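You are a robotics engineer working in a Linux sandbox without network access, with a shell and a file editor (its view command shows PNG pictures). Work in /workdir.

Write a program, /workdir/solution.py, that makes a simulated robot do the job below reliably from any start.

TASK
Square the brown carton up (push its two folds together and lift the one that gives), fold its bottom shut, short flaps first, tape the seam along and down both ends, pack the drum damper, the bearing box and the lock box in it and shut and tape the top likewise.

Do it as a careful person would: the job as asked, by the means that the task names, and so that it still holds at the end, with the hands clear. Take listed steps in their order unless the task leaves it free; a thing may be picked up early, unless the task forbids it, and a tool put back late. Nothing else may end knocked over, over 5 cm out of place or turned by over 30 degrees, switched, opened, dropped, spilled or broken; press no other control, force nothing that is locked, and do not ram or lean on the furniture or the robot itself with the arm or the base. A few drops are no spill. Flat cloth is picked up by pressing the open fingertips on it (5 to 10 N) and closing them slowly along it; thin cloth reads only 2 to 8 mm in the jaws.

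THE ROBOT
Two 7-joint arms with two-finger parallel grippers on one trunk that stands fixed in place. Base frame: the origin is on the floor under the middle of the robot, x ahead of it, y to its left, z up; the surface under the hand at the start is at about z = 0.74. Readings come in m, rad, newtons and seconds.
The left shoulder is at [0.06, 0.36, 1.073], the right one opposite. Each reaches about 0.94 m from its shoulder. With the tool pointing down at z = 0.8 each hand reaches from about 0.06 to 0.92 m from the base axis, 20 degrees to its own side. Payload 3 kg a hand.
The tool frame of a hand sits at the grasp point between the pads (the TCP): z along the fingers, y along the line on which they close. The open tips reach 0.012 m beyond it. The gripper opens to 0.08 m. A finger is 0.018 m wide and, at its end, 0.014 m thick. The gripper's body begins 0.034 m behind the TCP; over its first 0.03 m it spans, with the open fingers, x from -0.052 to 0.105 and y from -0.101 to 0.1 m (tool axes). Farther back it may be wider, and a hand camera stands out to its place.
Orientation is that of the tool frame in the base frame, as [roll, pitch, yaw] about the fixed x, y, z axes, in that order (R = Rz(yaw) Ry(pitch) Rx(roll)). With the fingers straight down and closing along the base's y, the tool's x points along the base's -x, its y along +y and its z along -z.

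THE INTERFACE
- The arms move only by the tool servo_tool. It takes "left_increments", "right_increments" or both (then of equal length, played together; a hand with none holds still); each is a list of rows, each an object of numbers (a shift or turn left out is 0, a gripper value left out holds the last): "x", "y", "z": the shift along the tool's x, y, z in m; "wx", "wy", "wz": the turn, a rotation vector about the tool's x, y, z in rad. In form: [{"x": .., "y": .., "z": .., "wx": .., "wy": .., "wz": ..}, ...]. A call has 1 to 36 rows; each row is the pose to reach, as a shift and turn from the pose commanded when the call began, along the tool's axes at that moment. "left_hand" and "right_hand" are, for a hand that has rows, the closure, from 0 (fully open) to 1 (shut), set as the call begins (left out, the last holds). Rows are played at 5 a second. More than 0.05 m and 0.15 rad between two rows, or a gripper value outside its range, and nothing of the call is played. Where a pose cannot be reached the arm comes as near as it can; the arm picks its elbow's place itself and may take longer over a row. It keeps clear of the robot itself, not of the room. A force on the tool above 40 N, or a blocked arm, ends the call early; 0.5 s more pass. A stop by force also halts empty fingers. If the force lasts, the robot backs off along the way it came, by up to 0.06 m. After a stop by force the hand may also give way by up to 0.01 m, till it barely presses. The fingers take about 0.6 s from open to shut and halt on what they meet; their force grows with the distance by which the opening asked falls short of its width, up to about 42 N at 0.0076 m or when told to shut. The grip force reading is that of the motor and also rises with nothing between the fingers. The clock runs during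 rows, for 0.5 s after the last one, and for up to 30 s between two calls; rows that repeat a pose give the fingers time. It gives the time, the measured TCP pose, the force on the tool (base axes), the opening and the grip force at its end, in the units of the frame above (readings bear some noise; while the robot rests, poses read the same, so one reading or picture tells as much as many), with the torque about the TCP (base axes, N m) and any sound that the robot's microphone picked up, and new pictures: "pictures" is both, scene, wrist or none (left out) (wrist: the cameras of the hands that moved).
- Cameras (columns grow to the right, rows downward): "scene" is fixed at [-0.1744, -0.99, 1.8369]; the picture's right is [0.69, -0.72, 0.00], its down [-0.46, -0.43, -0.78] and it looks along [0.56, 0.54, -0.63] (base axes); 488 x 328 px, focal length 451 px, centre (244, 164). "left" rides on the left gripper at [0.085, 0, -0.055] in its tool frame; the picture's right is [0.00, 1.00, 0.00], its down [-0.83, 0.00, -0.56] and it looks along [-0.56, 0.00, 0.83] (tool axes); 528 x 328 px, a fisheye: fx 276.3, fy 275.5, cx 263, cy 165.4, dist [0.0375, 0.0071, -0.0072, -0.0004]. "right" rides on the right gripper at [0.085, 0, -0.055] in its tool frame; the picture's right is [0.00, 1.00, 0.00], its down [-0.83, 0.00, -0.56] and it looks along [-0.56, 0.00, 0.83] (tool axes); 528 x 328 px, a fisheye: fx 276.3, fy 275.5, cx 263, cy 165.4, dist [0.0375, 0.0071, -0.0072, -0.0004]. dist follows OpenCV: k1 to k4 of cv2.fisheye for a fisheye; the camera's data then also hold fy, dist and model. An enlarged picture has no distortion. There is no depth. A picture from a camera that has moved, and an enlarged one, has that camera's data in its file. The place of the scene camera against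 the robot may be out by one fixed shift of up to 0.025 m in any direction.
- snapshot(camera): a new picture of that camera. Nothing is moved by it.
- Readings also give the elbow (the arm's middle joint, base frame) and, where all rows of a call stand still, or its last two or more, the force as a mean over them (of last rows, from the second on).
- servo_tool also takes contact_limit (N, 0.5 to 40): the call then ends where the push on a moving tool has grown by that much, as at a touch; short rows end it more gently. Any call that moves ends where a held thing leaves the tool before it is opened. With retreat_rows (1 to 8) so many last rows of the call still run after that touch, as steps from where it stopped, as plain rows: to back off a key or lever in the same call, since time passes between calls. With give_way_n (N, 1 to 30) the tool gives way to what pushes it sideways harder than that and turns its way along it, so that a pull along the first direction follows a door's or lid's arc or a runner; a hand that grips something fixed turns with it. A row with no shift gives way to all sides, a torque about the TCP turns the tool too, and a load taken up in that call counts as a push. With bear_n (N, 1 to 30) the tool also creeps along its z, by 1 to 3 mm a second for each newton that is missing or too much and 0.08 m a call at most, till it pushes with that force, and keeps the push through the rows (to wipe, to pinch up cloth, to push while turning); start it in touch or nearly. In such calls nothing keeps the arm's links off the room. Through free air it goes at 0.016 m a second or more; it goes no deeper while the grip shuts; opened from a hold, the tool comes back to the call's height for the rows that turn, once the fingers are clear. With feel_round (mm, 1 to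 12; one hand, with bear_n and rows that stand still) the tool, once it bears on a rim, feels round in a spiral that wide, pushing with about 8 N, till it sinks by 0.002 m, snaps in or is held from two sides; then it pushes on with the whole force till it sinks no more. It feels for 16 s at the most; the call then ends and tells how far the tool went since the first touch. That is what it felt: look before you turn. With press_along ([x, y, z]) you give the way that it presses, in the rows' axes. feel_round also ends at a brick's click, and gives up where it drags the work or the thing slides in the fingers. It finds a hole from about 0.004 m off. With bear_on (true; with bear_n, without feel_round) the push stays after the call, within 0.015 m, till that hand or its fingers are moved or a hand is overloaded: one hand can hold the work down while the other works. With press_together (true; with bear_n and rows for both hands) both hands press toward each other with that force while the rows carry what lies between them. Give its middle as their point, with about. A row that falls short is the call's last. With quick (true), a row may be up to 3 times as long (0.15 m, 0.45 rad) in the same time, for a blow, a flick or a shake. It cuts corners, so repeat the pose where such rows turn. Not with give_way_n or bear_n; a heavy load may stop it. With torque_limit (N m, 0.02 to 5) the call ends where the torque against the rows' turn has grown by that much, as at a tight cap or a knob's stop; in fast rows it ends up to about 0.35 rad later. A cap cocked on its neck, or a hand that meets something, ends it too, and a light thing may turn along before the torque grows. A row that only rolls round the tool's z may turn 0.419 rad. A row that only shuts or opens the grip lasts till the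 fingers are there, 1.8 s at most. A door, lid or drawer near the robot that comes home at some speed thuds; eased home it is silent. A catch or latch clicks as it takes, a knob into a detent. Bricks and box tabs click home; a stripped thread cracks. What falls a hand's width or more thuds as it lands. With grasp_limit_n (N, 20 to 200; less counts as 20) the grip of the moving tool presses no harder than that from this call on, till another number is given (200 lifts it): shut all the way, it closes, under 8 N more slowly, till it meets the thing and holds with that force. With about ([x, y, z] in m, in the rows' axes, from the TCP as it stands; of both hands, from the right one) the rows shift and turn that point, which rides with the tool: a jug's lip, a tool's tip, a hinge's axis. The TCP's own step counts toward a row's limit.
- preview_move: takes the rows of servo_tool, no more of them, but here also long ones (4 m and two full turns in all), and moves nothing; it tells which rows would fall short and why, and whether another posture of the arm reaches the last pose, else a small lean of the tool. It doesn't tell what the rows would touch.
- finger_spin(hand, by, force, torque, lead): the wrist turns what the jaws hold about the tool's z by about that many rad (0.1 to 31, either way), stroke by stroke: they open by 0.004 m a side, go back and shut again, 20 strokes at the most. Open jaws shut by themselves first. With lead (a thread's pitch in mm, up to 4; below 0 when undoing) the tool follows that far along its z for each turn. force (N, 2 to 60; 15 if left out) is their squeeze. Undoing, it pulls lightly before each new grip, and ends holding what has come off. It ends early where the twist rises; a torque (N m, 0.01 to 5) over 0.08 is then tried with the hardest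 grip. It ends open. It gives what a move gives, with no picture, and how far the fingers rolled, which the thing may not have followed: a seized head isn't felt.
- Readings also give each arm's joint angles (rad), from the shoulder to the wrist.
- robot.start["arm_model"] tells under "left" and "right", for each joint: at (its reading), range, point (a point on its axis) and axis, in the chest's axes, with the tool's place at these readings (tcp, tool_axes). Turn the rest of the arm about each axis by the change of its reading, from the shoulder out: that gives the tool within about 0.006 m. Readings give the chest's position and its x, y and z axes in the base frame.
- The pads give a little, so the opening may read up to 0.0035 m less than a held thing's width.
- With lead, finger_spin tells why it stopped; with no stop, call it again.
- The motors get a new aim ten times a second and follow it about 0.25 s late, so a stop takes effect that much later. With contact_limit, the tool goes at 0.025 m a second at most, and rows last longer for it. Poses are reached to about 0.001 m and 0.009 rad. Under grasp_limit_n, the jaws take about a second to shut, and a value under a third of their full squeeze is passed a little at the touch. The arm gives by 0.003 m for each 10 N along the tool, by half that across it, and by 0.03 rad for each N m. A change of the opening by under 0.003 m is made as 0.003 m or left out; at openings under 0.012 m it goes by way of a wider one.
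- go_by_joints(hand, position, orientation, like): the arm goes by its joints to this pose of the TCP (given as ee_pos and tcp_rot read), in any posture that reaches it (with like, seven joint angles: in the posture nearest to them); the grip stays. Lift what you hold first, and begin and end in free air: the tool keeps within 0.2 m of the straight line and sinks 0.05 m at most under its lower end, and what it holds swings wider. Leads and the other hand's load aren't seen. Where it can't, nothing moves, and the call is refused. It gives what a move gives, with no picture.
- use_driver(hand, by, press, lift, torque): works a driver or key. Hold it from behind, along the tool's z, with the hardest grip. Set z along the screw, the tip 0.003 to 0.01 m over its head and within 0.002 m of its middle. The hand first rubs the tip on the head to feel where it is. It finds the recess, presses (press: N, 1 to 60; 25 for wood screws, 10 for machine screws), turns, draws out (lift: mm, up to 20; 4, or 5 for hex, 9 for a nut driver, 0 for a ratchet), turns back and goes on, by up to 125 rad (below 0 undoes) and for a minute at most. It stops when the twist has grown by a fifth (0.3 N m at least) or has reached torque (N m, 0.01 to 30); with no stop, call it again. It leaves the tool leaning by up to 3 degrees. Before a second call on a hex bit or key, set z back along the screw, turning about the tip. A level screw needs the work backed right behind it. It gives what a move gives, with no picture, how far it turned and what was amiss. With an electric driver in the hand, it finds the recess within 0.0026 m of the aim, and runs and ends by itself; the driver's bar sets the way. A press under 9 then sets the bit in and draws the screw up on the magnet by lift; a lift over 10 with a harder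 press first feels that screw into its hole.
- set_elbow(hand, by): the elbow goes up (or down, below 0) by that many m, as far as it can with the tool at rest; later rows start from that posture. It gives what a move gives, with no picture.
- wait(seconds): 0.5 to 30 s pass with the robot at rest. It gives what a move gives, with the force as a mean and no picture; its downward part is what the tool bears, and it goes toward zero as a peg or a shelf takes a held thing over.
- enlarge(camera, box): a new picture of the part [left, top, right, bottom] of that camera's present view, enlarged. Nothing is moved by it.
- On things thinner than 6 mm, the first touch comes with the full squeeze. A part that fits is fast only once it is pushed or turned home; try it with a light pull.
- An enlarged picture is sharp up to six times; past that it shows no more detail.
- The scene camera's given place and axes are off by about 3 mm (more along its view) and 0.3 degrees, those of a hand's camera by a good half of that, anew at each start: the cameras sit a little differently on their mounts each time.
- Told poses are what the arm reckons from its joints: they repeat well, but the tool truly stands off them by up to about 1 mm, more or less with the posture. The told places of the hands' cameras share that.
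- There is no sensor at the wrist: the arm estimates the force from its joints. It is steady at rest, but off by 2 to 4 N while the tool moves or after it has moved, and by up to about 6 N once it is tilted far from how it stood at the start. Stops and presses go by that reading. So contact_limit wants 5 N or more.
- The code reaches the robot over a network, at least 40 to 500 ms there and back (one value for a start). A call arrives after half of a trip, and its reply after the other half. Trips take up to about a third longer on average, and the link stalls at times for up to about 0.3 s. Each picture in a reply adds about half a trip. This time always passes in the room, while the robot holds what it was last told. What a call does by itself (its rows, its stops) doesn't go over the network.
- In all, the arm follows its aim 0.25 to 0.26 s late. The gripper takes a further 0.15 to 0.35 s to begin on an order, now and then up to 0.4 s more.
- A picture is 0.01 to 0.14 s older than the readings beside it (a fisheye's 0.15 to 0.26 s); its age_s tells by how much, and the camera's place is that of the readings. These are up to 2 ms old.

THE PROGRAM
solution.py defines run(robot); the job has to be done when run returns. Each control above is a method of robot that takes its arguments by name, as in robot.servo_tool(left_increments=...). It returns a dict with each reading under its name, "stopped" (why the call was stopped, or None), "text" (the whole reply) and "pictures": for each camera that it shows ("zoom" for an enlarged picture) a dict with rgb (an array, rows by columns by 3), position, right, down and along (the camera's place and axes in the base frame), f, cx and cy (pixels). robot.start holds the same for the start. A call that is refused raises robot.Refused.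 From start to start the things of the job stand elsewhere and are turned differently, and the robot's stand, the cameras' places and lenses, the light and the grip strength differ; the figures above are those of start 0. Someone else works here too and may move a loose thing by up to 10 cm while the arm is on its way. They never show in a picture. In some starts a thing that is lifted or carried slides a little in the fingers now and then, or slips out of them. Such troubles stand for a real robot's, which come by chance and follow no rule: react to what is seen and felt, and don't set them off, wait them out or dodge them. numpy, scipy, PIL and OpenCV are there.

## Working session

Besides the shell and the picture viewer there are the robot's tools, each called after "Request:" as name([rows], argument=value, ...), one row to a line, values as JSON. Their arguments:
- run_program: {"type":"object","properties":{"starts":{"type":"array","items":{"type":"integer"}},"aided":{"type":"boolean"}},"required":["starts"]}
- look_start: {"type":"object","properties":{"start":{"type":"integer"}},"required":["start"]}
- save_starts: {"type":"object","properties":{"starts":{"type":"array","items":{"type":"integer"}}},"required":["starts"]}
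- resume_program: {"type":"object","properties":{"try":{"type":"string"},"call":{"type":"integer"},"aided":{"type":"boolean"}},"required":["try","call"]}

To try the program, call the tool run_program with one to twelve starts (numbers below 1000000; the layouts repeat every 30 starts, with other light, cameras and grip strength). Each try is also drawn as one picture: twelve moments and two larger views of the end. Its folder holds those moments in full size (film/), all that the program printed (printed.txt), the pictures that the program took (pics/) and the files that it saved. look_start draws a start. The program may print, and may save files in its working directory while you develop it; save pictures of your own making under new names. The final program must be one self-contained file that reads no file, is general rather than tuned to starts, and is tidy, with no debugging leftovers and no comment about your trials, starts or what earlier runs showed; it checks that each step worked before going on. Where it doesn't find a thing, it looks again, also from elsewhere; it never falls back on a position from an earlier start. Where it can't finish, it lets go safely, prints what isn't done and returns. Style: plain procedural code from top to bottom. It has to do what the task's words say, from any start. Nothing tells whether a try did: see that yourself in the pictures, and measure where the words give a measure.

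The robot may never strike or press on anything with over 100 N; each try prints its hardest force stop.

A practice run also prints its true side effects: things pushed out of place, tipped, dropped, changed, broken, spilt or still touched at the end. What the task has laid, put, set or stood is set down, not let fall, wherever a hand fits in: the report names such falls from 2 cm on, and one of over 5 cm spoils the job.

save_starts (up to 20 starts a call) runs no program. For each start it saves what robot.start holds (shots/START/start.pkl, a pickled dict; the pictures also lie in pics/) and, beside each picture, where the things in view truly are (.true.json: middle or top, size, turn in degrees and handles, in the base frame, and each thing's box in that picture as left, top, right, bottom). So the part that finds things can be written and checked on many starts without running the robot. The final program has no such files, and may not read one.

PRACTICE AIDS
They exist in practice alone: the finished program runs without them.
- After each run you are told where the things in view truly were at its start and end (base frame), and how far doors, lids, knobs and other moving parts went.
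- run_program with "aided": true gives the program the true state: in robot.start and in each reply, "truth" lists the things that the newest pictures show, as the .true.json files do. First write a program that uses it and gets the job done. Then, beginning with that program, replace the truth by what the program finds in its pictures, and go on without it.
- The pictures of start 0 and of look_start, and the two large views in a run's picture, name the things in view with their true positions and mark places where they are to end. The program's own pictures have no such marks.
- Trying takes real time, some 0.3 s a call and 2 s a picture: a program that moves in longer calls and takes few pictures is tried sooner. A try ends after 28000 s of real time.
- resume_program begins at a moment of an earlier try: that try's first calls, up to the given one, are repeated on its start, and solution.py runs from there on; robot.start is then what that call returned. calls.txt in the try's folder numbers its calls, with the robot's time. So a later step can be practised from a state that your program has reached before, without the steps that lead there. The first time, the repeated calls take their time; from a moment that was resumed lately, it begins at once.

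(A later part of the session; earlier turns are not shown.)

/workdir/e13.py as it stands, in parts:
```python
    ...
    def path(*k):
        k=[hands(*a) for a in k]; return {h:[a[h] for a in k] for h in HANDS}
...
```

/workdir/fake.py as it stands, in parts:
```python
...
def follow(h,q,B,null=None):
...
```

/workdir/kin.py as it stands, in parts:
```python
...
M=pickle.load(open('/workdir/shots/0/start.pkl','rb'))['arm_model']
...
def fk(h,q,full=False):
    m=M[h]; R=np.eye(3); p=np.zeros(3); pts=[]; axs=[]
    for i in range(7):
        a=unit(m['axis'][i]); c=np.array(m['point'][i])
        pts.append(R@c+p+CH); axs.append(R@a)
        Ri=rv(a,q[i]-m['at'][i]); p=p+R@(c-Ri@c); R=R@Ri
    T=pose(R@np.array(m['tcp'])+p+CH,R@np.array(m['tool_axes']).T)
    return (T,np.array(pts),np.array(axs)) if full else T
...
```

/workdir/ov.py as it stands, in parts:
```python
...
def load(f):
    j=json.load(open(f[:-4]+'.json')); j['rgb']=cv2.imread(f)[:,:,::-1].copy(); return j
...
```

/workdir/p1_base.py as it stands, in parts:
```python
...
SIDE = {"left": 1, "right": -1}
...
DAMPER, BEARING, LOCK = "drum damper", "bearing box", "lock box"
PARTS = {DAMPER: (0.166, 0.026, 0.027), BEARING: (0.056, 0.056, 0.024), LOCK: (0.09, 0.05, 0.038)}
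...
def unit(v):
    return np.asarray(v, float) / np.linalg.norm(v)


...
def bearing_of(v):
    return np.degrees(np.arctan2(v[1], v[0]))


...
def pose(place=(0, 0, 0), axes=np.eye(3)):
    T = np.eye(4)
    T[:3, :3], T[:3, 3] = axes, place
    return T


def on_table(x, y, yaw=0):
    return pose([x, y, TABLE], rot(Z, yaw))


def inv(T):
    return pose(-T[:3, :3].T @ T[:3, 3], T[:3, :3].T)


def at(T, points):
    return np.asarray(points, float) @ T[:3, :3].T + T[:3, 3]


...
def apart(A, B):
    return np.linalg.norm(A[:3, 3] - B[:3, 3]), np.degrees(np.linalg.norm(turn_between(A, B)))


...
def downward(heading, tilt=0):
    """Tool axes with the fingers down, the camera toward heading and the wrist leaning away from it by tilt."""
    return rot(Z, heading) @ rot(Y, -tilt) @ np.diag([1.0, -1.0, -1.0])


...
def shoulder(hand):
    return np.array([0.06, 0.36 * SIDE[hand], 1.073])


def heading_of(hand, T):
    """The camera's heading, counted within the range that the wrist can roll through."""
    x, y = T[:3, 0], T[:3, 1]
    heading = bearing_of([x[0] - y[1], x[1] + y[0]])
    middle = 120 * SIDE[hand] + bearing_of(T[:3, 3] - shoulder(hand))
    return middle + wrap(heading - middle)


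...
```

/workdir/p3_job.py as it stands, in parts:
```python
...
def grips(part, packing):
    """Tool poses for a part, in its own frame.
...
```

```bash
cd /workdir && sed -n 330,700p p3_job.py
```

```text
    axis = np.argmax(np.abs(C[1, :3]))
    across = C[:3, axis] * np.sign(C[1, axis])
    half = (LENGTH, WIDTH)[axis] / 2 + BOARD
    start = pose(at(C, hold), rot(Z, bearing_of(across) - 90))
    carried = inv(start) @ C

    def clamp(frames, gap):
        return {hand: [T @ pose(axes=rot(Y, -45)) @ fingertip([0, SIDE[hand] * (half + gap), 0], downward(90 * SIDE[hand], -46), -1)
                       for T in frames] for hand in HANDS}

    path = []
    for s in np.linspace(0, 1, 13):
        T = blend(start, pose([*S.spot, 0]), s) @ pose(axes=rot(Y, 90 * s))
        path.append(raised(T, TABLE + 0.012 - lowest(T @ carried)))
    end = raised(path[-1], -0.012)
    above = clamp([raised(start, 0.09)], 0.06)
    travel(**{hand: above[hand][0] for hand in HANDS}, opening={hand: 0.045 for hand in HANDS})
    go(**clamp([start], 0.02))
    go(**clamp([start], -0.005), step=0.005, rest=2)
    go(**clamp(path, -0.005), step=0.02, rest=1)
    move(**clamp([raised(end, -0.002)], -0.005), step=0.004, rest=2)
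    go(**clamp([end], 0.025), step=0.01)
    go(**clamp([raised(end, 0.1) @ pose(axes=rot(Y, -45))], 0.06))
    S.carton.pose = end @ carried
    check_carton(trouble)


def carry_by_flap(goal):
    """Pinch the upright long flap on the carton's -y side with the right hand and slide the carton's rim to goal."""
    start, pinch = rim(), pose([0, -(WIDTH + BOARD) / 2, 0.064], downward(180))
    travel(right=raised(start @ pinch, 0.05), opening={"right": 0.04})
    go(right=start @ pinch, step=0.02)
    must(0.001 < set_jaws("right", 0) < 0.008, "the fingers missed the long flap")
    go(right=[raised(blend(start, goal, s), 0.001) @ pinch for s in np.linspace(0, 1, 10)] + [goal @ pinch], step=0.015, turn=6, rest=1)
    set_jaws("right", 0.04)
    go(right=raised(S.aim["right"], 0.05))
    S.carton.pose = goal @ pose([0, 0, -WALL / 2])


def bring_to_spot(trouble):
    """Have the standing carton on the work spot with its length pointing away from the robot."""
    for _ in range(3):
        goal = pose([*S.spot, rim()[2, 3]])
        distance, angle = apart(rim(), goal)
        if distance < 0.015 and angle < 4:
            return
        carry_by_flap(goal)
        check_carton(trouble)
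    raise NotDone(trouble)


def turn_upright():
    """Two quarter turns take the carton from its open end onto its taped one."""
    quarter_turn([0, 0, 0.005], "the carton did not come to stand on its end")
    quarter_turn([0, 0, -0.022], "the carton did not come to stand on its bottom")
    S.carton = SimpleNamespace(pose=S.carton.pose @ pose(axes=rot(Y, 180)), shear=-S.carton.shear, short=0, long=[0, 0], lower=90)
    bring_to_spot("the upright carton could not be brought to the work spot")


# ---------------------------------------------------------------- the flaps

def on_flap(out, half, angle, radius):
    """The point on the outer face of the flap hinged at out * half, and that face's normal. 0 is upright, 90 shut."""
    along, normal = Z * cos(angle) - out * sin(angle), out * cos(angle) + Z * sin(angle)
    return out * half + along * radius + normal * BOARD, normal


def fold_short_flaps(way):
    """Fold both short flaps in at once; the right hand is left holding them down.

    It straddles the flap at the way * x end and pulls it down, while the left hand pushes the other
    one a little ahead, so that the right hand's free finger lands on it.
    """
    F, u = rim(), way * X

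    def holder(angle, out=0.0):
        place = on_flap(u, LENGTH / 2, angle, 0.06)[0] - BOARD * Z
        return F @ pose(place - 0.045 * Y + (out - 0.04) * u + 0.012 * Z, downward(-90))

    def pusher(angle, out=0.0):
        place = on_flap(-u, LENGTH / 2, angle, 0.056)[0] - BOARD * Z
        axes, lead = rot(Y, -15 * way) @ downward(90), u * cos(15) + Z * sin(15)
        return F @ pose(place + 0.045 * Y - out * u - lead * np.interp(angle, (75, 90), (0.054, 0.04)), axes) @ pose([0, 0, -0.012])

    travel(raised(pusher(0, 0.018), 0.06), raised(holder(0, 0.018), 0.06), opening={hand: 0.08 for hand in HANDS})
    go(pusher(0, 0.018), holder(0, 0.018), step=0.02)
    go([pusher(a) for a in (0, 15, 35, 55, 72, 85, 90, 90)], [holder(a) for a in (0, 15, 30, 40, 50, 62, 75, 90)], step=0.006, rest=2)
    away = F[:3, :3] @ -u
    go([shifted(S.aim["left"], 0.01 * away + 0.03 * Z), shifted(S.aim["left"], 0.03 * away + 0.13 * Z)], step=0.025)
    S.carton.short = 90


def at_long_flap(hand, angle):
    """The pose in which the hand's fingertips bear on the long flap of its side."""
    out = SIDE[hand] * Y
    place, normal = on_flap(out, WIDTH / 2, angle, np.interp(angle, (-78, 0, 45), (0.055, 0.064, 0.048)))
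    axes = downward(90 * SIDE[hand], np.interp(angle, (-78, 0, 45, 90), (-75, -60, -60, -47)))
    return rim() @ pose(place + normal * 0.008 * abs(normal @ axes[:, 0]), axes) @ pose([0, 0, -0.012])


def fold_long_flap(hand):
    """Fold the long flap on the hand's side shut from where it rests, and keep it down."""
    first = max(S.carton.long[HANDS.index(hand)] - 15, -80)
    out = rim()[:3, 1] * SIDE[hand]
    T = at_long_flap(hand, first)
    above = shifted(T, 0.06 * out + Z * (rim()[2, 3] + 0.14 - T[2, 3]))
    travel(**{hand: above}, opening={hand: 0.064})
    go(**{hand: [shifted(T, 0.04 * out + 0.015 * Z), T]}, step=0.025)
    go(**{hand: [at_long_flap(hand, a) for a in np.linspace(first, 90, 12)]}, step=0.008, rest=2)


def leave_long_flaps(hands):
    """Let the held long flaps rise to where they rest; they then keep the short ones down."""
    move(**{hand: S.aim[hand] for hand in hands}, rest=20)
    go(**{hand: [at_long_flap(hand, a) for a in (75, 60, 45, 30, 15)] for hand in hands}, step=0.02)
    go(**{hand: shifted(S.aim[hand], rim()[:3, 1] * SIDE[hand] * 0.05 + 0.06 * Z) for hand in hands})
    for hand in hands:
        S.carton.long[HANDS.index(hand)] = 45


def check_folded(trouble):
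    must(min(check_carton(trouble).long) > 18, trouble)


def shut_bottom():
    """The carton stands bottom up with its length across; it is turned round half way through."""
    fold_short_flaps(-1)
    fold_long_flap("left")
    go(right=raised(S.aim["right"], 0.13), step=0.02)
    leave_long_flaps(["left"])
    must(check_carton("the bottom flaps did not fold").long[0] > 25, "the first long bottom flap did not fold")
    bring_to_spot("the carton could not be turned round")
    fold_long_flap("left")
    fold_long_flap("right")
    leave_long_flaps(HANDS)
    check_folded("the long bottom flaps did not fold")


def shut_top():
    fold_short_flaps(1)
    fold_long_flap("left")
    go(right=raised(S.aim["right"], 0.12), step=0.02)
    fold_long_flap("right")
    leave_long_flaps(HANDS)
    check_folded("the top flaps did not fold")


def spread_long_flaps():
    """Bend both long top flaps outward, so that the hand gets down to the rim."""
    def inside(angles, up=0.0):
        ways = []
        for hand in HANDS:
            out, axes = SIDE[hand] * Y, downward(90 * SIDE[hand], -12)
            places = [on_flap(out, WIDTH / 2, -angle, 0.052) for angle in angles]
            ways.append([rim() @ pose(place - normal * (BOARD + 0.008 * abs(normal @ axes[:, 0])) + up * Z, axes) @ pose([0, 0, -0.012])
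                         for place, normal in places])
        return ways

    travel(*(way[0] for way in inside([-14], 0.05)), opening={hand: 0.064 for hand in HANDS})
    go(*inside([-14]), step=0.02)
    go(*inside([0, 15, 30, 45, 60, 75, 90, 105, 120, 130]), step=0.008, rest=6)
    go(*inside([110, 90, 70, 55]), step=0.012)
    go(*(raised(S.aim[hand], 0.07) for hand in HANDS))
    S.carton.long = [-70, -70]
    must(max(check_carton("the top flaps did not spread").long) < -45, "the top flaps did not spread")


# ---------------------------------------------------------------- packing

# Where the hand lets each part go, in the rim's frame: x, y and its camera's heading.
BERTHS = {DAMPER: (-0.04, -0.027, -9), BEARING: (0.045, 0.012, 180), LOCK: (-0.046, 0.016, 0)}


def lower_into_carton(part):
    """Carry the held part over the carton and down till the hand meets the rim. Returns whether it got there."""
    x, y, heading = BERTHS[part.name]
    T = rim() @ pose([x, y, -0.031], downward(heading))
    start = raised(S.aim["left"], T[2, 3] + 0.17 - S.aim["left"][2, 3])
    if move([start] + way_to("left", raised(T, 0.17), start) + [raised(T, 0.06)], step=0.03, rest=1):
        move(T, step=0.006, rest=1, contact_limit=15)
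    return apart(measured("left"), T)[0] < 0.012


def pack(name):
    for _ in range(6):
        if not can_be_packed(S.parts[name]):
            move_aside(name, True)
        grip = pick_up(name, True, True)
        if grip is None:
            continue
        part = S.parts[name]
        if lower_into_carton(part) and still_holds(part):
            set_jaws("left", part.size[1] + 0.008)
            S.held = None
        lift_to(rim()[2, 3] + 0.14, ["left"])
        if still_holds(part):
            travel(raised(part.pose @ grip, 0.22))
            set_down(part, part.pose @ grip)
            lift_to(1.0, ["left"])
        check_carton("the carton was upset while it was packed")
        if see_inside(look(), name):
            del S.parts[name]
            return
        search_part(name)
    raise NotDone(f"the {name} could not be packed")


# ---------------------------------------------------------------- taping

def take_gun():
    """Take the tape gun by its handle in the right hand, after a close look."""
    for attempt in range(6):
        heading = bearing_of(S.gun[:3, 0]) + 180
        travel(right=viewing("right", S.gun[:3, 3], heading, 0, 0.34 + 0.02 * attempt), opening={"right": 0.08})
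        raise_elbows(["right"])
        seen = see_gun(look(["right"]))
        if seen is None:
            travel(right=pose([0.5, -0.4 - 0.04 * attempt, 1.12], downward(180)))
            seen = see_gun(look())
            S.gun = S.gun if seen is None else seen
            continue
        distance, angle = apart(seen, S.gun)
        S.gun = seen
        if distance > 0.02 or angle > 10:
            continue
        T = S.gun @ pose(GUN_GRIP, downward(180))
        down = move(right=[raised(T, 0.1), raised(T, 0.045)], opening={"right": 0.048}) and move(right=T, step=0.01, rest=1, contact_limit=12)
        if down and abs(set_jaws("right", 0) - 0.022) < 0.004:
            S.held = "tape gun"
            return
        set_jaws("right", 0.048)
        lift_to(TABLE + 0.2, ["right"])
    raise NotDone("the tape gun could not be taken")


def put_gun_back():
    T = S.gun @ pose(GUN_GRIP, downward(180))
    if S.aim["right"][2, 2] > -0.7:
        move(right=pose([0.62, -0.48, 1.02], rot(X, 35) @ T[:3, :3]), turn=7)
    move(right=[shifted(T, [-0.03, 0.01, 0.13]), raised(T, 0.06), raised(T, 0.025)], step=0.03, turn=7)
    move(right=raised(T, -0.001), step=0.005, rest=1, contact_limit=9)
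    set_jaws("right", 0.048)
    S.held = None
    move(right=[raised(S.aim["right"], 0.08), shifted(S.aim["right"], [-0.06, 0.02, 0.2])])


def lay_tape():
    """Hold the long flaps shut with the left hand and roll a strip up the far end, along the seam and down the near end.

    The roller's pressure comes from the arm's give, so its lag behind the aim tells where the carton is.
    Returns whether the tape was heard to run all the way and to be cut.
    """
    top = rim() @ pose([0, 0, BOARD])
    roller = pose(-GUN_ROLLER) @ pose(GUN_GRIP, downward(180))
    leg = -0.05

    def gun(x, z, lean, y=0.0):
        """The tool pose with the roller's axle at x, y, z and the gun's handle leaning toward the robot."""
        return top @ pose([x, y, z], rot(Y, -lean) @ np.column_stack([-Z, X, -Y])) @ roller

    def lag():
        return at(inv(top) @ measured("right") @ inv(roller), [0, 0, 0]) - at(inv(top) @ S.aim["right"] @ inv(roller), [0, 0, 0])

    def across_seam(z):
        return top @ fingertip([-0.055, 0, z], downward(180, -40), 1)

    def from_side(z, x=0.02, y=0.055):
        return top @ fingertip([x, y, z], downward(90, -45), 1)

    def roll(path, **options):
        go(right=path, rest=2, **options)
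        return heard("rip")

    travel(across_seam(0.09), opening={"left": 0.08})
    go(across_seam(0.03), step=0.012)
    go(across_seam(0.02), rest=3, opening={"left": 0.052})
    go(across_seam(-0.004), step=0.01)
    T = S.aim["right"]
    go(right=[raised(T, 0.1), pose([0.68, -0.5, 0.99], T[:3, :3]), gun(0.05, 0.04, 20, -0.25), gun(0.13, 0.035, 15, -0.1), gun(0.132, 0.02, 12),
              gun(0.132, leg, 3)], step=0.03, turn=7, rest=2)
    slack = lag()
    for x in (0.116, 0.112, 0.112, 0.112, 0.112):
        go(right=gun(x, leg, 3), step=0.004, rest=3)
        lack = 0.1187 - x - (lag() - slack)[0]
        top = top @ pose([-np.clip(lack, -0.005, 0.005), 0, 0])
        if x < 0.115 and abs(lack) < 0.0015:
            break
    ran = roll([gun(0.112, -0.015, 3)] + [gun(0.1035 + 0.0085 * cos(a), -0.006 + 0.017 * sin(a), 3) for a in (20, 45, 70, 90)], step=0.004)
    for x in (0.088, 0.07):
        roll(gun(x, 0.0105, 3), step=0.005)
        roller = pose([np.clip(0.0023 - (lag() - slack)[2], -0.004, 0.004), 0, 0]) @ roller
    ran = roll(gun(0.02, 0.0105, 3), step=0.006) and ran
    go([shifted(S.aim["left"], [-0.01, 0, 0.025]), shifted(S.aim["left"], [-0.03, 0.08, 0.05])], step=0.02)
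    go([from_side(0.06, -0.04, 0.12), from_side(0.02)], opening={"left": 0.064})
    go(from_side(-0.004), step=0.008, rest=1)
    ran = roll([gun(0.02 - 0.12 * s, 0.0105 - 0.0015 * s, 3 + 32 * s) for s in np.linspace(0, 1, 13)], step=0.006) and ran
    roll([gun(-0.112, 0.01, 40), gun(-0.124, 0.006, 48), gun(-0.128, -0.004, 56), gun(-0.124, -0.012, 62), gun(-0.117, -0.016, 65)], step=0.004, turn=3.5)
    top = top @ pose([np.clip(0.0028 + (lag() - slack)[0], -0.003, 0.004), 0, 0])
    ran = roll([gun(-0.117, -0.018, 65), gun(-0.117, leg, 65)], step=0.005) and ran
    for x, lean in ((-0.1185, 42), (-0.1175, 38), (-0.116, 36)):
        roll(gun(x, leg, lean), step=0.005, turn=3.5)
        cut = heard("snap")
        if cut:
            break
    go(right=gun(-0.16, leg, 42), step=0.01)
    go([from_side(0.05), from_side(0.15, 0, 0.15)], [gun(-0.17, 0.05, 42), gun(-0.13, 0.05, 42, -0.22)], step=0.03)
    return ran and cut


def tape_seam(which):
    for _ in range(2):
        take_gun()
        laid = lay_tape()
        put_gun_back()
        S.carton.long = [90, 90]
        shut = min(check_carton(f"the carton was upset while its {which} was taped").long) > 80
        if laid and shut and see_tape(look()):
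            return
    raise NotDone(f"the tape does not hold the {which} shut")


# ---------------------------------------------------------------- the job

def let_go():
    """Put down what is held and take the hands away."""
    lift_to(1.05)
    if S.held == "tape gun":
        put_gun_back()
    elif S.held is not None:
        part = S.parts[S.held]
        T = part.pose @ S.grip
        move(way_to("left", raised(T, 0.2)))
        set_down(part, T)
    move(opening={hand: 0.08 for hand in HANDS}, rest=4)
    lift_to(1.05)


STEPS = (
    ("finding the things", survey),
    ("clearing a place to work on", clear_work_spot),
    ("squaring the carton up", square_up),
    ("standing it bottom up", lambda: quarter_turn([0, -0.01, 0], "the carton did not come to stand bottom up")),
    ("folding the bottom shut", shut_bottom),
    ("taping the bottom", lambda: tape_seam("bottom")),
    ("turning the carton upright", turn_upright),
    ("spreading the top flaps", spread_long_flaps),
    ("packing the drum damper", lambda: pack(DAMPER)),
    ("packing the bearing box", lambda: pack(BEARING)),
    ("packing the lock box", lambda: pack(LOCK)),
    ("folding the top shut", shut_top),
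    ("taping the top", lambda: tape_seam("top")),
)


def run(robot):
    S.robot, S.reply, S.sounds, S.held = robot, robot.start, "", None
    S.aim = {hand: measured(hand) for hand in HANDS}
    for number, (_, step) in enumerate(STEPS):
        try:
            step()
        except (NotDone, robot.Refused) as trouble:
            print(f"Stopped: {trouble}. Not done: " + "; ".join(name for name, _ in STEPS[number:]) + ".")
            let_go()
            return
    print("The carton is packed and taped at the bottom and the top.")
```

```bash
cd /workdir && cat aid.py fake.py mk2.sh
```

```text
# ================= development shim (not part of the final program)
import json, time, copy
AID = SimpleNamespace(truth={}, seen={}, n=0, looks=[], lo=None, calls=0, use=USE, verbose=VERBOSE)
LO, HI = np.array([-2.86, -1.73, -2.86, .105, -2.86, -.576, -3.65]), np.array([2.86, 1.73, 2.86, 3.04, 2.86, 3.12, 2.08])
def r3(v, n=3): return np.round(np.asarray(v, float), n).tolist()
def _keep(r, new=False):
    t = r.get('truth')
    if t:
        t = t.get('things', t) if isinstance(t, dict) else t
        if new: AID.seen = {}
        AID.seen.update({a['name']: a for a in t}); AID.truth.update(AID.seen)
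    return r
class Spy:
    def __init__(s, r): s.r = r; s.start = r.start; s.Refused = r.Refused
    def __getattr__(s, name):
        def f(**k):
            import sys
            r = _keep(getattr(s.r, name)(**k)); AID.calls += 1
            if name in ('servo_tool', 'set_elbow', 'go_by_joints'):
                fr = sys._getframe(1); chain = []
                while fr and fr.f_code.co_name != 'run':
                    if fr.f_code.co_name not in ('move', 'go', 'travel', '<lambda>'): chain.append('%s:%d' % (fr.f_code.co_name, fr.f_lineno))
                    fr = fr.f_back
                hs = [h for h in HANDS if h + '_increments' in k or k.get('hand') == h]
                out = []
                for h in hs:
                    q = np.array(r[h + '_joint angles']); m = np.minimum(q - LO, HI - q); m[3] -= 0.35
                    out.append('%s %s F%s w%.4f' % (h[0], r3(r[h + '_ee_pos'], 4), r3(r[h + '_contact_force'], 0), r[h + '_gripper_width']) + (' Q%d %s' % (m.argmin() + 1, r3(q, 2)) if m.min() < 0.12 or name != 'servo_tool' else ''))
                extra = [l[:150] for l in r['text'].split('\n') if l and not l.startswith(('time', 'left_', 'right_', 'chest', 'left joints', 'right joints', 'stops so'))]
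                print('#%d t%.0f %s' % (AID.calls, r['time'], chain[0] if chain else ''), *out, *extra, file=AID.log, flush=True)
                if r['stopped'] or any('reach' in e or 'short' in e for e in extra): print('  ! #%d' % AID.calls, chain[:2], str(r['stopped'] or extra)[:140])
            return r
        return f
_look = look
def look(hands=HANDS):
    AID.seen = {}
    pics = _look(hands); AID.n += 1
    AID.looks.append(dict(n=AID.n, call=AID.calls, step=AID.step, hands=list(hands), truth=AID.seen, jaws=[jaws(h) for h in hands], tools=[measured(h).tolist() for h in HANDS], pos=[list(map(float, p['position'])) for p in pics],
                          carton=None if not hasattr(S, 'carton') else {k: np.asarray(v).tolist() for k, v in vars(S.carton).items()}))
    json.dump(AID.looks, open('looks.json', 'w'))
    return pics
def true_carton(seen, guess):
    P = []; Q = []
    side = {'front': (0, -.0765, .0505), 'back': (0, .0765, .0505), 'left': (.107, 0, .047), 'right': (-.107, 0, .047)}
    for n, t in seen.items():
        w = n.split()
        if n == 'brown carton': P.append((0, -.0765, 0)); Q.append(t['centre'])
        elif n.endswith('wall'): P.append((*side[w[2]][:2], 0)); Q.append(t['centre'])
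        elif n.endswith('flap'): s = side[w[2]]; P.append((s[0], s[1], s[2] * (1 if w[3] == 'top' else -1))); Q.append(t['pivot'])
    if len(P) < 4: return None
    th = [t['now'] if 'back' not in n else 180 - t['now'] for n, t in seen.items() if n.endswith('wall')]; th = np.mean(th) if th else 90
    P = np.array(P); Q = np.array(Q); P[:, 0] -= P[:, 1] * cos(th); P[:, 1] *= sin(th)
    R = Rotation.align_vectors(Q - Q.mean(0), P - P.mean(0))[0].as_matrix(); c = Q.mean(0) - R @ P.mean(0)
    sg = np.sign(np.diag(R.T @ guess.pose[:3, :3])); R = R * sg
    off = Rotation.from_matrix(R @ guess.pose[:3, :3].T).as_rotvec(degrees=True)
    end, other = ('top', 'bottom') if sg[2] > 0 else ('bottom', 'top')
    ang = lambda w, e: seen.get('brown carton %s %s flap' % (w, e), {}).get('now')
    names = ('back', 'front') if sg[1] > 0 else ('front', 'back')
    out = copy.deepcopy(guess); out.pose = pose([c[0], c[1], guess.pose[2, 3]], rot(Z, off[2]) @ guess.pose[:3, :3])
    out.shear = -sg[0] * sg[1] / np.tan(np.radians(th)); out.long = [g if ang(n, end) is None else ang(n, end) for n, g in zip(names, guess.long)]
    out.note = 'dz %.4f tip %.1f short %s other %s' % (c[2] - guess.pose[2, 3], np.hypot(*off[:2]), [ang(w, end) for w in ('left', 'right')], [ang(w, other) for w in side])
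    out.bad = np.hypot(*off[:2]) > 15 or th < 45
    return out
def tell(c): return '%s yaw %.1f shear %.2f long %s' % (r3(c.pose[:2, 3], 4), wrap(bearing_of(c.pose[:3, np.argmin(abs(c.pose[2, :2]))]), 90), c.shear, r3(c.long, 0))
def both(name, true, show):
    real = globals().get(name)
    def f(*a):
        t = true(*a); v = None
        if real:
            t0 = time.process_time(); v = real(*a); t0 = time.process_time() - t0
        if show: print('   %s #%d' % (name[4:], AID.calls), *[x for x in a[1:] if isinstance(x, str)], show(t, v) + (' (%.1fs)' % t0 if real and t0 > 3 else ''))
        return v if name in AID.use or 'all' in AID.use else t
    globals()[name] = f
def t_table(pics): S.edge = getattr(S, 'edge', 0.545)
def t_flat(pics):
    c = AID.seen.get('brown carton') or AID.seen.get('brown carton inside') and None
    if c: return on_table(*c['centre'][:2], c['yaw'] + 90) @ pose([0, -0.075, 0])
    c = AID.seen.get('brown carton front top flap')
    if c: return on_table(*c['pivot'][:2], bearing_of(np.subtract(c['centre'], c['pivot']))) @ pose([-0.0505, -0.075, 0])
def t_gun(pics):
    g = AID.seen.get('red tape gun')
    return on_table(*g['centre'][:2], g['yaw']) if g else None
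def t_part(pics, name, near=None):
    g = AID.seen.get(name)
    if not g: return None
    yaw = g['yaw'] if near is None else bearing_of(near.pose[:3, 0]) + wrap(g['yaw'] - bearing_of(near.pose[:3, 0]), 90 if name == BEARING else 180)
    if name == DAMPER: yaw = AID.rod + wrap(g['yaw'] - AID.rod, 180)
    return SimpleNamespace(name=name, size=PARTS[name], pose=on_table(*g['centre'][:2], yaw))
AID.rod = 20
def t_carton(pics, guess):
    c = true_carton(AID.seen, guess)
    if c is None: return None
    AID.note = c.note; bad = c.bad; del c.note, c.bad
    return None if bad else c
def t_inside(pics, name):
    g = AID.seen.get(name); AID.note = str(g and (r3(at(inv(rim()), g['centre'])), g['yaw'], g['tilt']))
    return bool(g) and bool(np.all(np.abs(at(inv(rim()), g['centre'])) < (0.1, 0.075, 0.1)))
def planar(t, v):
    if t is None or v is None: return 'true %s seen %s' % tuple(None if a is None else (r3(a[:2, 3]), round(bearing_of(a[:3, 0]))) for a in (t, v))
    return 'true %s %.0f err %s mm %.1f deg' % (r3(t[:2, 3]), bearing_of(t[:3, 0]), r3((v - t)[:2, 3] * 1000, 1), wrap(bearing_of(v[:3, 0]) - bearing_of(t[:3, 0]), 90))
if 'see_table' not in globals():
    see_table = t_table
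    def is_table(points): return bool(np.all((points[:, 0] > S.edge) & (points[:, 1] < 0.47)))
both('see_flat', t_flat, planar); both('see_gun', t_gun, planar)
both('see_part', t_part, lambda t, v: planar(t and t.pose, v and v.pose))
both('see_carton', t_carton, lambda t, v: (tell(t) if t else 'None') + ' ' + getattr(AID, 'note', '') + ('' if v is None else ' | SEEN ' + tell(v)))
both('see_inside', t_inside, lambda t, v: '%s %s seen %s' % (t, AID.note, v))
both('see_tape', lambda pics: True, lambda t, v: str(v))
_run = run
def _named(name, step):
    def f():
        AID.step = name; print('== %s #%d t%.0f' % (name, AID.calls, S.reply.get('time', 0))); print('==', name, file=AID.log); step()
    return f
def run(robot):
    global STEPS
    AID.log = open('moves.txt', 'w'); AID.calls = CALL0; _keep(robot.start); robot = Spy(robot)
    if 'left_ee_pos' not in robot.start: robot.start = robot.wait(seconds=0.5)
    steps = STEPS[FIRST:LAST]
    if FIRST: steps = (('resume', resume),) + steps
    STEPS = tuple((n, _named(n, f)) for n, f in steps)
    _run(robot); AID.log.close()
import sys,json,copy,numpy as np
from kin import fk,ik,M
import kin
src=''.join(open(f).read() for f in ('p1_base.py','p2_see.py','p3_job.py'))
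g={}; exec(compile(src,'job','exec'),g); globals().update(g)
LO,HI=np.array(M['left']['range']).T
def follow(h,q,B,null=None):
    A=fk(h,q); d,a=apart(A,B); n=max(1,int(np.ceil(max(d/0.02,a/4))))
    for j in range(n):
        T=blend(A,B,(j+1)/n)
        for k in range(3):
            C,P,W=fk(h,q,True)
            e=np.r_[T[:3,3]-C[:3,3],0.3*Rotation.from_matrix(T[:3,:3]@C[:3,:3].T).as_rotvec()]
            J=np.vstack([np.cross(W,C[:3,3]-P).T,0.3*W.T])
            free=np.ones(7)
            for r in range(2):
                Jp=(J*free).T@np.linalg.inv((J*free)@J.T+1e-5*np.eye(6)); dq=Jp@e
                hit=(q+dq<LO)|(q+dq>HI)
                if not hit.any(): break
                free[hit]=0
            if null is not None: dq+=(np.eye(7)-Jp@J)@null(q)
            q=np.clip(q+dq*min(1,0.3/max(abs(dq).max(),1e-9)),LO,HI)
    return q
class Fake:
    class Refused(Exception): pass
    def __init__(s):
        s.q={h:np.array(M[h]['at']) for h in HANDS}; s.cmd={h:fk(h,s.q[h]) for h in HANDS}; s.w={h:0.08 for h in HANDS}; s.t=0; s.start=s.reply(); s.worst={}
    def reply(s):
        r=dict(stopped=None,text='heard: rip snap',time=s.t)
        for h in HANDS:
            T=s.cmd[h]; r.update({h+'_ee_pos':T[:3,3],h+'_tcp_rot':Rotation.from_matrix(T[:3,:3]).as_euler('xyz'),h+'_contact_force':np.array([0,10*SIDE[h],0]),h+'_gripper_width':s.w[h],h+'_joint angles':s.q[h]})
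        return r
    def servo_tool(s,**k):
        fr=sys._getframe(1)
        while fr.f_code.co_name in ('move','go','travel','roll'): fr=fr.f_back
        where='%s:%d'%(fr.f_code.co_name,fr.f_lineno-OFF); n=0
        for h in HANDS:
            if h+'_hand' in k:
                s.w[h]=0.08*(1-k[h+'_hand'])
                if s.w[h]==0: s.w[h]={'take_gun':0.022,'carry_by_flap':0.003}.get(fr.f_back.f_code.co_name,PARTS.get(fr.f_back.f_locals.get('name'),(0,0))[1])
            A=s.cmd[h]; rows=k.get(h+'_increments',[]); n=max(n,len(rows)); bad=None
            for r in rows:
                B=A@pose([r['x'],r['y'],r['z']],Rotation.from_rotvec([r['wx'],r['wy'],r['wz']]).as_matrix())
                d,a=apart(s.cmd[h],B); assert d<=0.05 and a<=8.59,(where,d,a)
                q0=s.q[h]; q=s.q[h]=follow(h,q0,B); s.cmd[h]=B
                m=np.minimum(q-LO,HI-q); m[3]-=0.45; T,P,W=fk(h,q,True); e=apart(T,B)[0]; jump=abs(q-q0).max()
                low=hand_points(B,s.w[h])[:,2].min()-TABLE; arm=min(P[3][2]-0.07,P[4][2]-0.06)-TABLE
                sc=min(m.min()-0.12,(0.002-e)*100,0.4-jump,(arm-0.1)*5)
                if sc<0 and (bad is None or sc<bad[0]): bad=(sc,'%s %s q%d margin %.2f err %.3f jump %.2f arm %.2f'%(where,h,m.argmin()+1,m.min(),e,jump,arm),np.round(q,2).tolist(),np.round(B[:3,3],3).tolist())
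            if bad: print('   ',*bad[1:])
        s.t+=n*0.2+0.7; return s.reply()
    def set_elbow(s,hand,by):
        for i in range(40): s.q[hand]=follow(hand,s.q[hand],s.cmd[hand],lambda q:np.array([0,0,-0.1*np.clip(q[2],-.5,.5),0,0,0,0]))
        s.t+=2; return s.reply()
OFF=len((open('p1_base.py').read()+open('p2_see.py').read()).split('\n'))-1
def trial(flat,parts,gun,edge=0.545,last=99):
    r=Fake(); g['look']=lambda hands=HANDS:[]
    def table(p): S.edge=edge
    g['see_table']=table; g['is_table']=lambda P: bool(np.all((P[:,0]>edge)&(P[:,1]<0.47)))
    st={'n':0}
    def see_flat(p):
        st['n']+=1
        return on_table(*flat[:2],flat[2]+90)@pose([0,-0.075,0]) if st['n']<3 else on_table(S.spot[0],S.spot[1]-0.075)
    g['see_flat']=see_flat; g['see_gun']=lambda p:on_table(*gun)
    g['see_part']=lambda p,name,near=None: near or SimpleNamespace(name=name,size=PARTS[name],pose=on_table(*parts[list(PARTS).index(name)]))
    g['see_carton']=lambda p,c:c; g['see_inside']=lambda p,n:True; g['see_tape']=lambda p:True
    def named(n,f):
        def h():
            f()
            if n.startswith('clearing'): print('   staged',[(np.round(p.pose[:2,3],2).tolist(),round(bearing_of(p.pose[:3,0]))) for p in S.parts.values()])
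        return h
    steps=STEPS; g['STEPS']=[(n,named(n,f)) for i,(n,f) in enumerate(STEPS) if last==99 or i in last]
    if last!=99: S.carton=SimpleNamespace(pose=pose([0.66,-0.08,0.7925]),shear=0,short=0,long=[-70,-70],lower=90)
    g['run'](r); print('   time',round(r.t))
L={0:((.75,-.13,-108),[(.66,.07,12),(.70,.17,-73),(.86,.17,8)],(.84,-.57,10)),
1:((.74,-.18,-121),[(.71,.01,-8),(.69,.2,-69),(.84,.21,-35)],(.75,-.52,-8)),
3:((.67,-.14,-85),[(.8,.06,2),(.72,.18,-51),(.91,.15,-16)],(.84,-.54,24)),
6:((.69,-.17,-63),[(.76,.06,-41),(.61,.15,-84),(.79,.18,-11)],(.76,-.5,6)),
10:((.72,-.1,-112),[(.74,.06,-6),(.6,.1,-89),(.69,.23,-33)],(.73,-.56,17)),
12:((.73,-.17,-83),[(.67,.03,7),(.63,.16,-90),(.9,.09,-24)],(.78,-.6,-5)),
18:((.71,-.17,-97),[(.75,.07,-37),(.6,.06,-100),(.75,.21,-23)],(.78,-.6,-5)),
19:((.65,-.23,-64),[(.67,-.07,6),(.66,.09,-50),(.87,-.05,-1)],(.78,-.62,-5))}
if __name__=='__main__':
    for a in sys.argv[1:]:
        print('start',a); trial(*L[int(a.rstrip('p'))],last=(0,1,2,8,9,10) if a.endswith('p') else 99)
#!/bin/bash
# mk2.sh USE FIRST LAST CALL0 [resume.py]
{ cat p1_base.py p2_see.py p3_job.py; echo; echo "USE, VERBOSE, FIRST, LAST, CALL0 = '${1:-}', 0, ${2:-0}, ${3:-99}, ${4:-0}"; cat aid.py; [ -n "$5" ] && cat $5; } > solution.py
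python3 -c "import ast;ast.parse(open('solution.py').read())"
```

```bash
cd /workdir && cat > /tmp/d.py <<'E'
import sys; sys.path.insert(0,'/workdir')
from fake import *
p=SimpleNamespace(name=LOCK,size=PARTS[LOCK],pose=on_table(.91,.15,-16))
for gp in grips(p,False)+grips(p,True):
    T=p.pose@gp; hand='left'
    x, y, z = at(inv(T), shoulder(hand))
    out = (at(T, [0, 0, -0.21]) - shoulder(hand))[:2]
    lean = np.degrees(np.arcsin(T[:2, 2] @ unit(out)))
    roll = heading_of(hand, T) - bearing_of(out) - 120 * SIDE[hand]
    q=np.array(M['left']['at']); q=follow('left',q,pose([.7,.2,.9],downward(90))); q=follow('left',q,pose([.7,.2,.9],T[:3,:3])); q=follow('left',q,T)
    print(round(np.hypot(np.hypot(x, y) - 0.088, z + 0.21),3), round(roll), round(lean), round(150 * np.linalg.norm(out) - 43), np.round(apart(fk('left',q),T),3), np.round(q,2))
E
python3 /tmp/d.py; for i in $(seq 0 19); do python3 - <<E
import json,glob
f=sorted(glob.glob('/workdir/shots/$i/pics/*scene*.true.json') or glob.glob('/workdir/shots/$i/*scene*.true.json'))[0]
t=json.load(open(f)); t=t.get('things',t) if isinstance(t,dict) else t
d={a['name']:a for a in t}
print($i,[(n[:4],[round(v,2) for v in d[n]['centre'][:2]],round(d[n]['yaw'])) for n in ('drum damper','bearing box','lock box','brown carton','red tape gun') if n in d])
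E
done
```

```text
0.794 -122 0 88 [0.057 9.147] [ 0.22  1.37  0.07  0.57 -0.07  1.04 -3.16]
0.794 58 0 88 [ 0.072 10.796] [ 0.23  1.32  0.04  0.62 -0.04  1.02 -0.03]
0.724 -122 25 75 [0.007 0.479] [ 0.08  1.55  0.51  0.52 -0.6   0.7  -3.05]
0.888 58 -25 102 [ 0.16  12.043] [ 0.21  1.21  0.12  0.62 -0.12  1.55 -0.01]
0.704 -123 40 68 [0.102 2.34 ] [ 0.31  1.31 -0.41  0.66 -2.36 -0.55 -0.48]
0.947 58 -40 109 [ 0.207 18.588] [ 0.21  1.11  0.1   0.73 -0.1   1.69 -0.01]
0.689 -122 23 70 [0. 0.] [-0.03  1.28  0.45  1.   -0.65  0.56 -2.9 ]
0.919 58 -23 106 [0.197 6.926] [ 0.17  1.29  0.28  0.47 -0.28  1.68  0.02]
0 [('drum', [0.66, 0.07], 12), ('bear', [0.7, 0.17], -73), ('lock', [0.86, 0.17], 8), ('brow', [0.75, -0.13], -108)]
1 [('drum', [0.71, 0.01], -8), ('bear', [0.69, 0.2], -69), ('lock', [0.84, 0.21], -35), ('brow', [0.74, -0.18], -121)]
2 [('drum', [0.71, 0.03], 2), ('bear', [0.66, 0.21], -69), ('lock', [0.84, 0.12], -9), ('brow', [0.67, -0.13], -80)]
3 [('drum', [0.8, 0.06], 2), ('bear', [0.72, 0.18], -51), ('lock', [0.91, 0.15], -16), ('brow', [0.67, -0.14], -85)]
4 [('drum', [0.75, 0.04], -24), ('bear', [0.67, 0.17], -118), ('lock', [0.83, 0.21], -10), ('brow', [0.69, -0.17], -105), ('red ', [0.79, -0.53], -2)]
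5 [('drum', [0.73, 0.02], -15), ('bear', [0.59, 0.16], -100), ('lock', [0.72, 0.25], 17), ('brow', [0.7, -0.16], -85)]
6 [('drum', [0.76, 0.06], -41), ('bear', [0.61, 0.15], -84), ('lock', [0.79, 0.18], -11), ('brow', [0.69, -0.17], -63), ('red ', [0.76, -0.5], 6)]
7 [('drum', [0.71, 0.07], -24), ('bear', [0.62, 0.18], -77), ('lock', [0.8, 0.16], -8)]
8 [('drum', [0.74, 0.04], -4), ('bear', [0.6, 0.17], -49), ('lock', [0.72, 0.19], -20), ('brow', [0.71, -0.17], -88)]
9 [('drum', [0.78, 0.05], 9), ('bear', [0.63, 0.18], -91), ('lock', [0.73, 0.24], -10), ('brow', [0.71, -0.13], -93)]
10 [('drum', [0.74, 0.06], -6), ('bear', [0.6, 0.1], -89), ('lock', [0.69, 0.23], -33), ('brow', [0.72, -0.1], -112)]
11 [('drum', [0.79, 0.02], -6), ('bear', [0.7, 0.19], -74), ('lock', [0.86, 0.11], -16), ('brow', [0.72, -0.16], -111)]
12 [('drum', [0.67, 0.03], 7), ('bear', [0.63, 0.16], -90), ('lock', [0.9, 0.09], -24), ('brow', [0.73, -0.17], -83)]
13 [('drum', [0.64, 0.06], -1), ('bear', [0.62, 0.18], -97), ('lock', [0.76, 0.22], 8), ('brow', [0.74, -0.11], -96)]
14 [('drum', [0.72, 0.01], -2), ('bear', [0.66, 0.2], -57), ('lock', [0.82, 0.19], -10), ('brow', [0.68, -0.14], -78)]
15 [('drum', [0.67, 0.04], 9), ('bear', [0.61, 0.21], -109), ('lock', [0.72, 0.21], 1), ('red ', [0.77, -0.58], 17)]
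16 [('drum', [0.75, 0.08], 11), ('bear', [0.65, 0.2], -95), ('lock', [0.75, 0.23], -30), ('brow', [0.65, -0.09], -76)]
17 [('drum', [0.75, 0.09], 17), ('bear', [0.71, 0.2], -97), ('lock', [0.89, 0.18], -8), ('brow', [0.72, -0.17], -78)]
18 [('drum', [0.75, 0.07], -37), ('bear', [0.6, 0.06], -100), ('lock', [0.75, 0.21], -23), ('brow', [0.71, -0.17], -97)]
19 [('drum', [0.67, -0.07], 6), ('bear', [0.66, 0.09], -50), ('lock', [0.87, -0.05], -1), ('brow', [0.65, -0.23], -64)]
```

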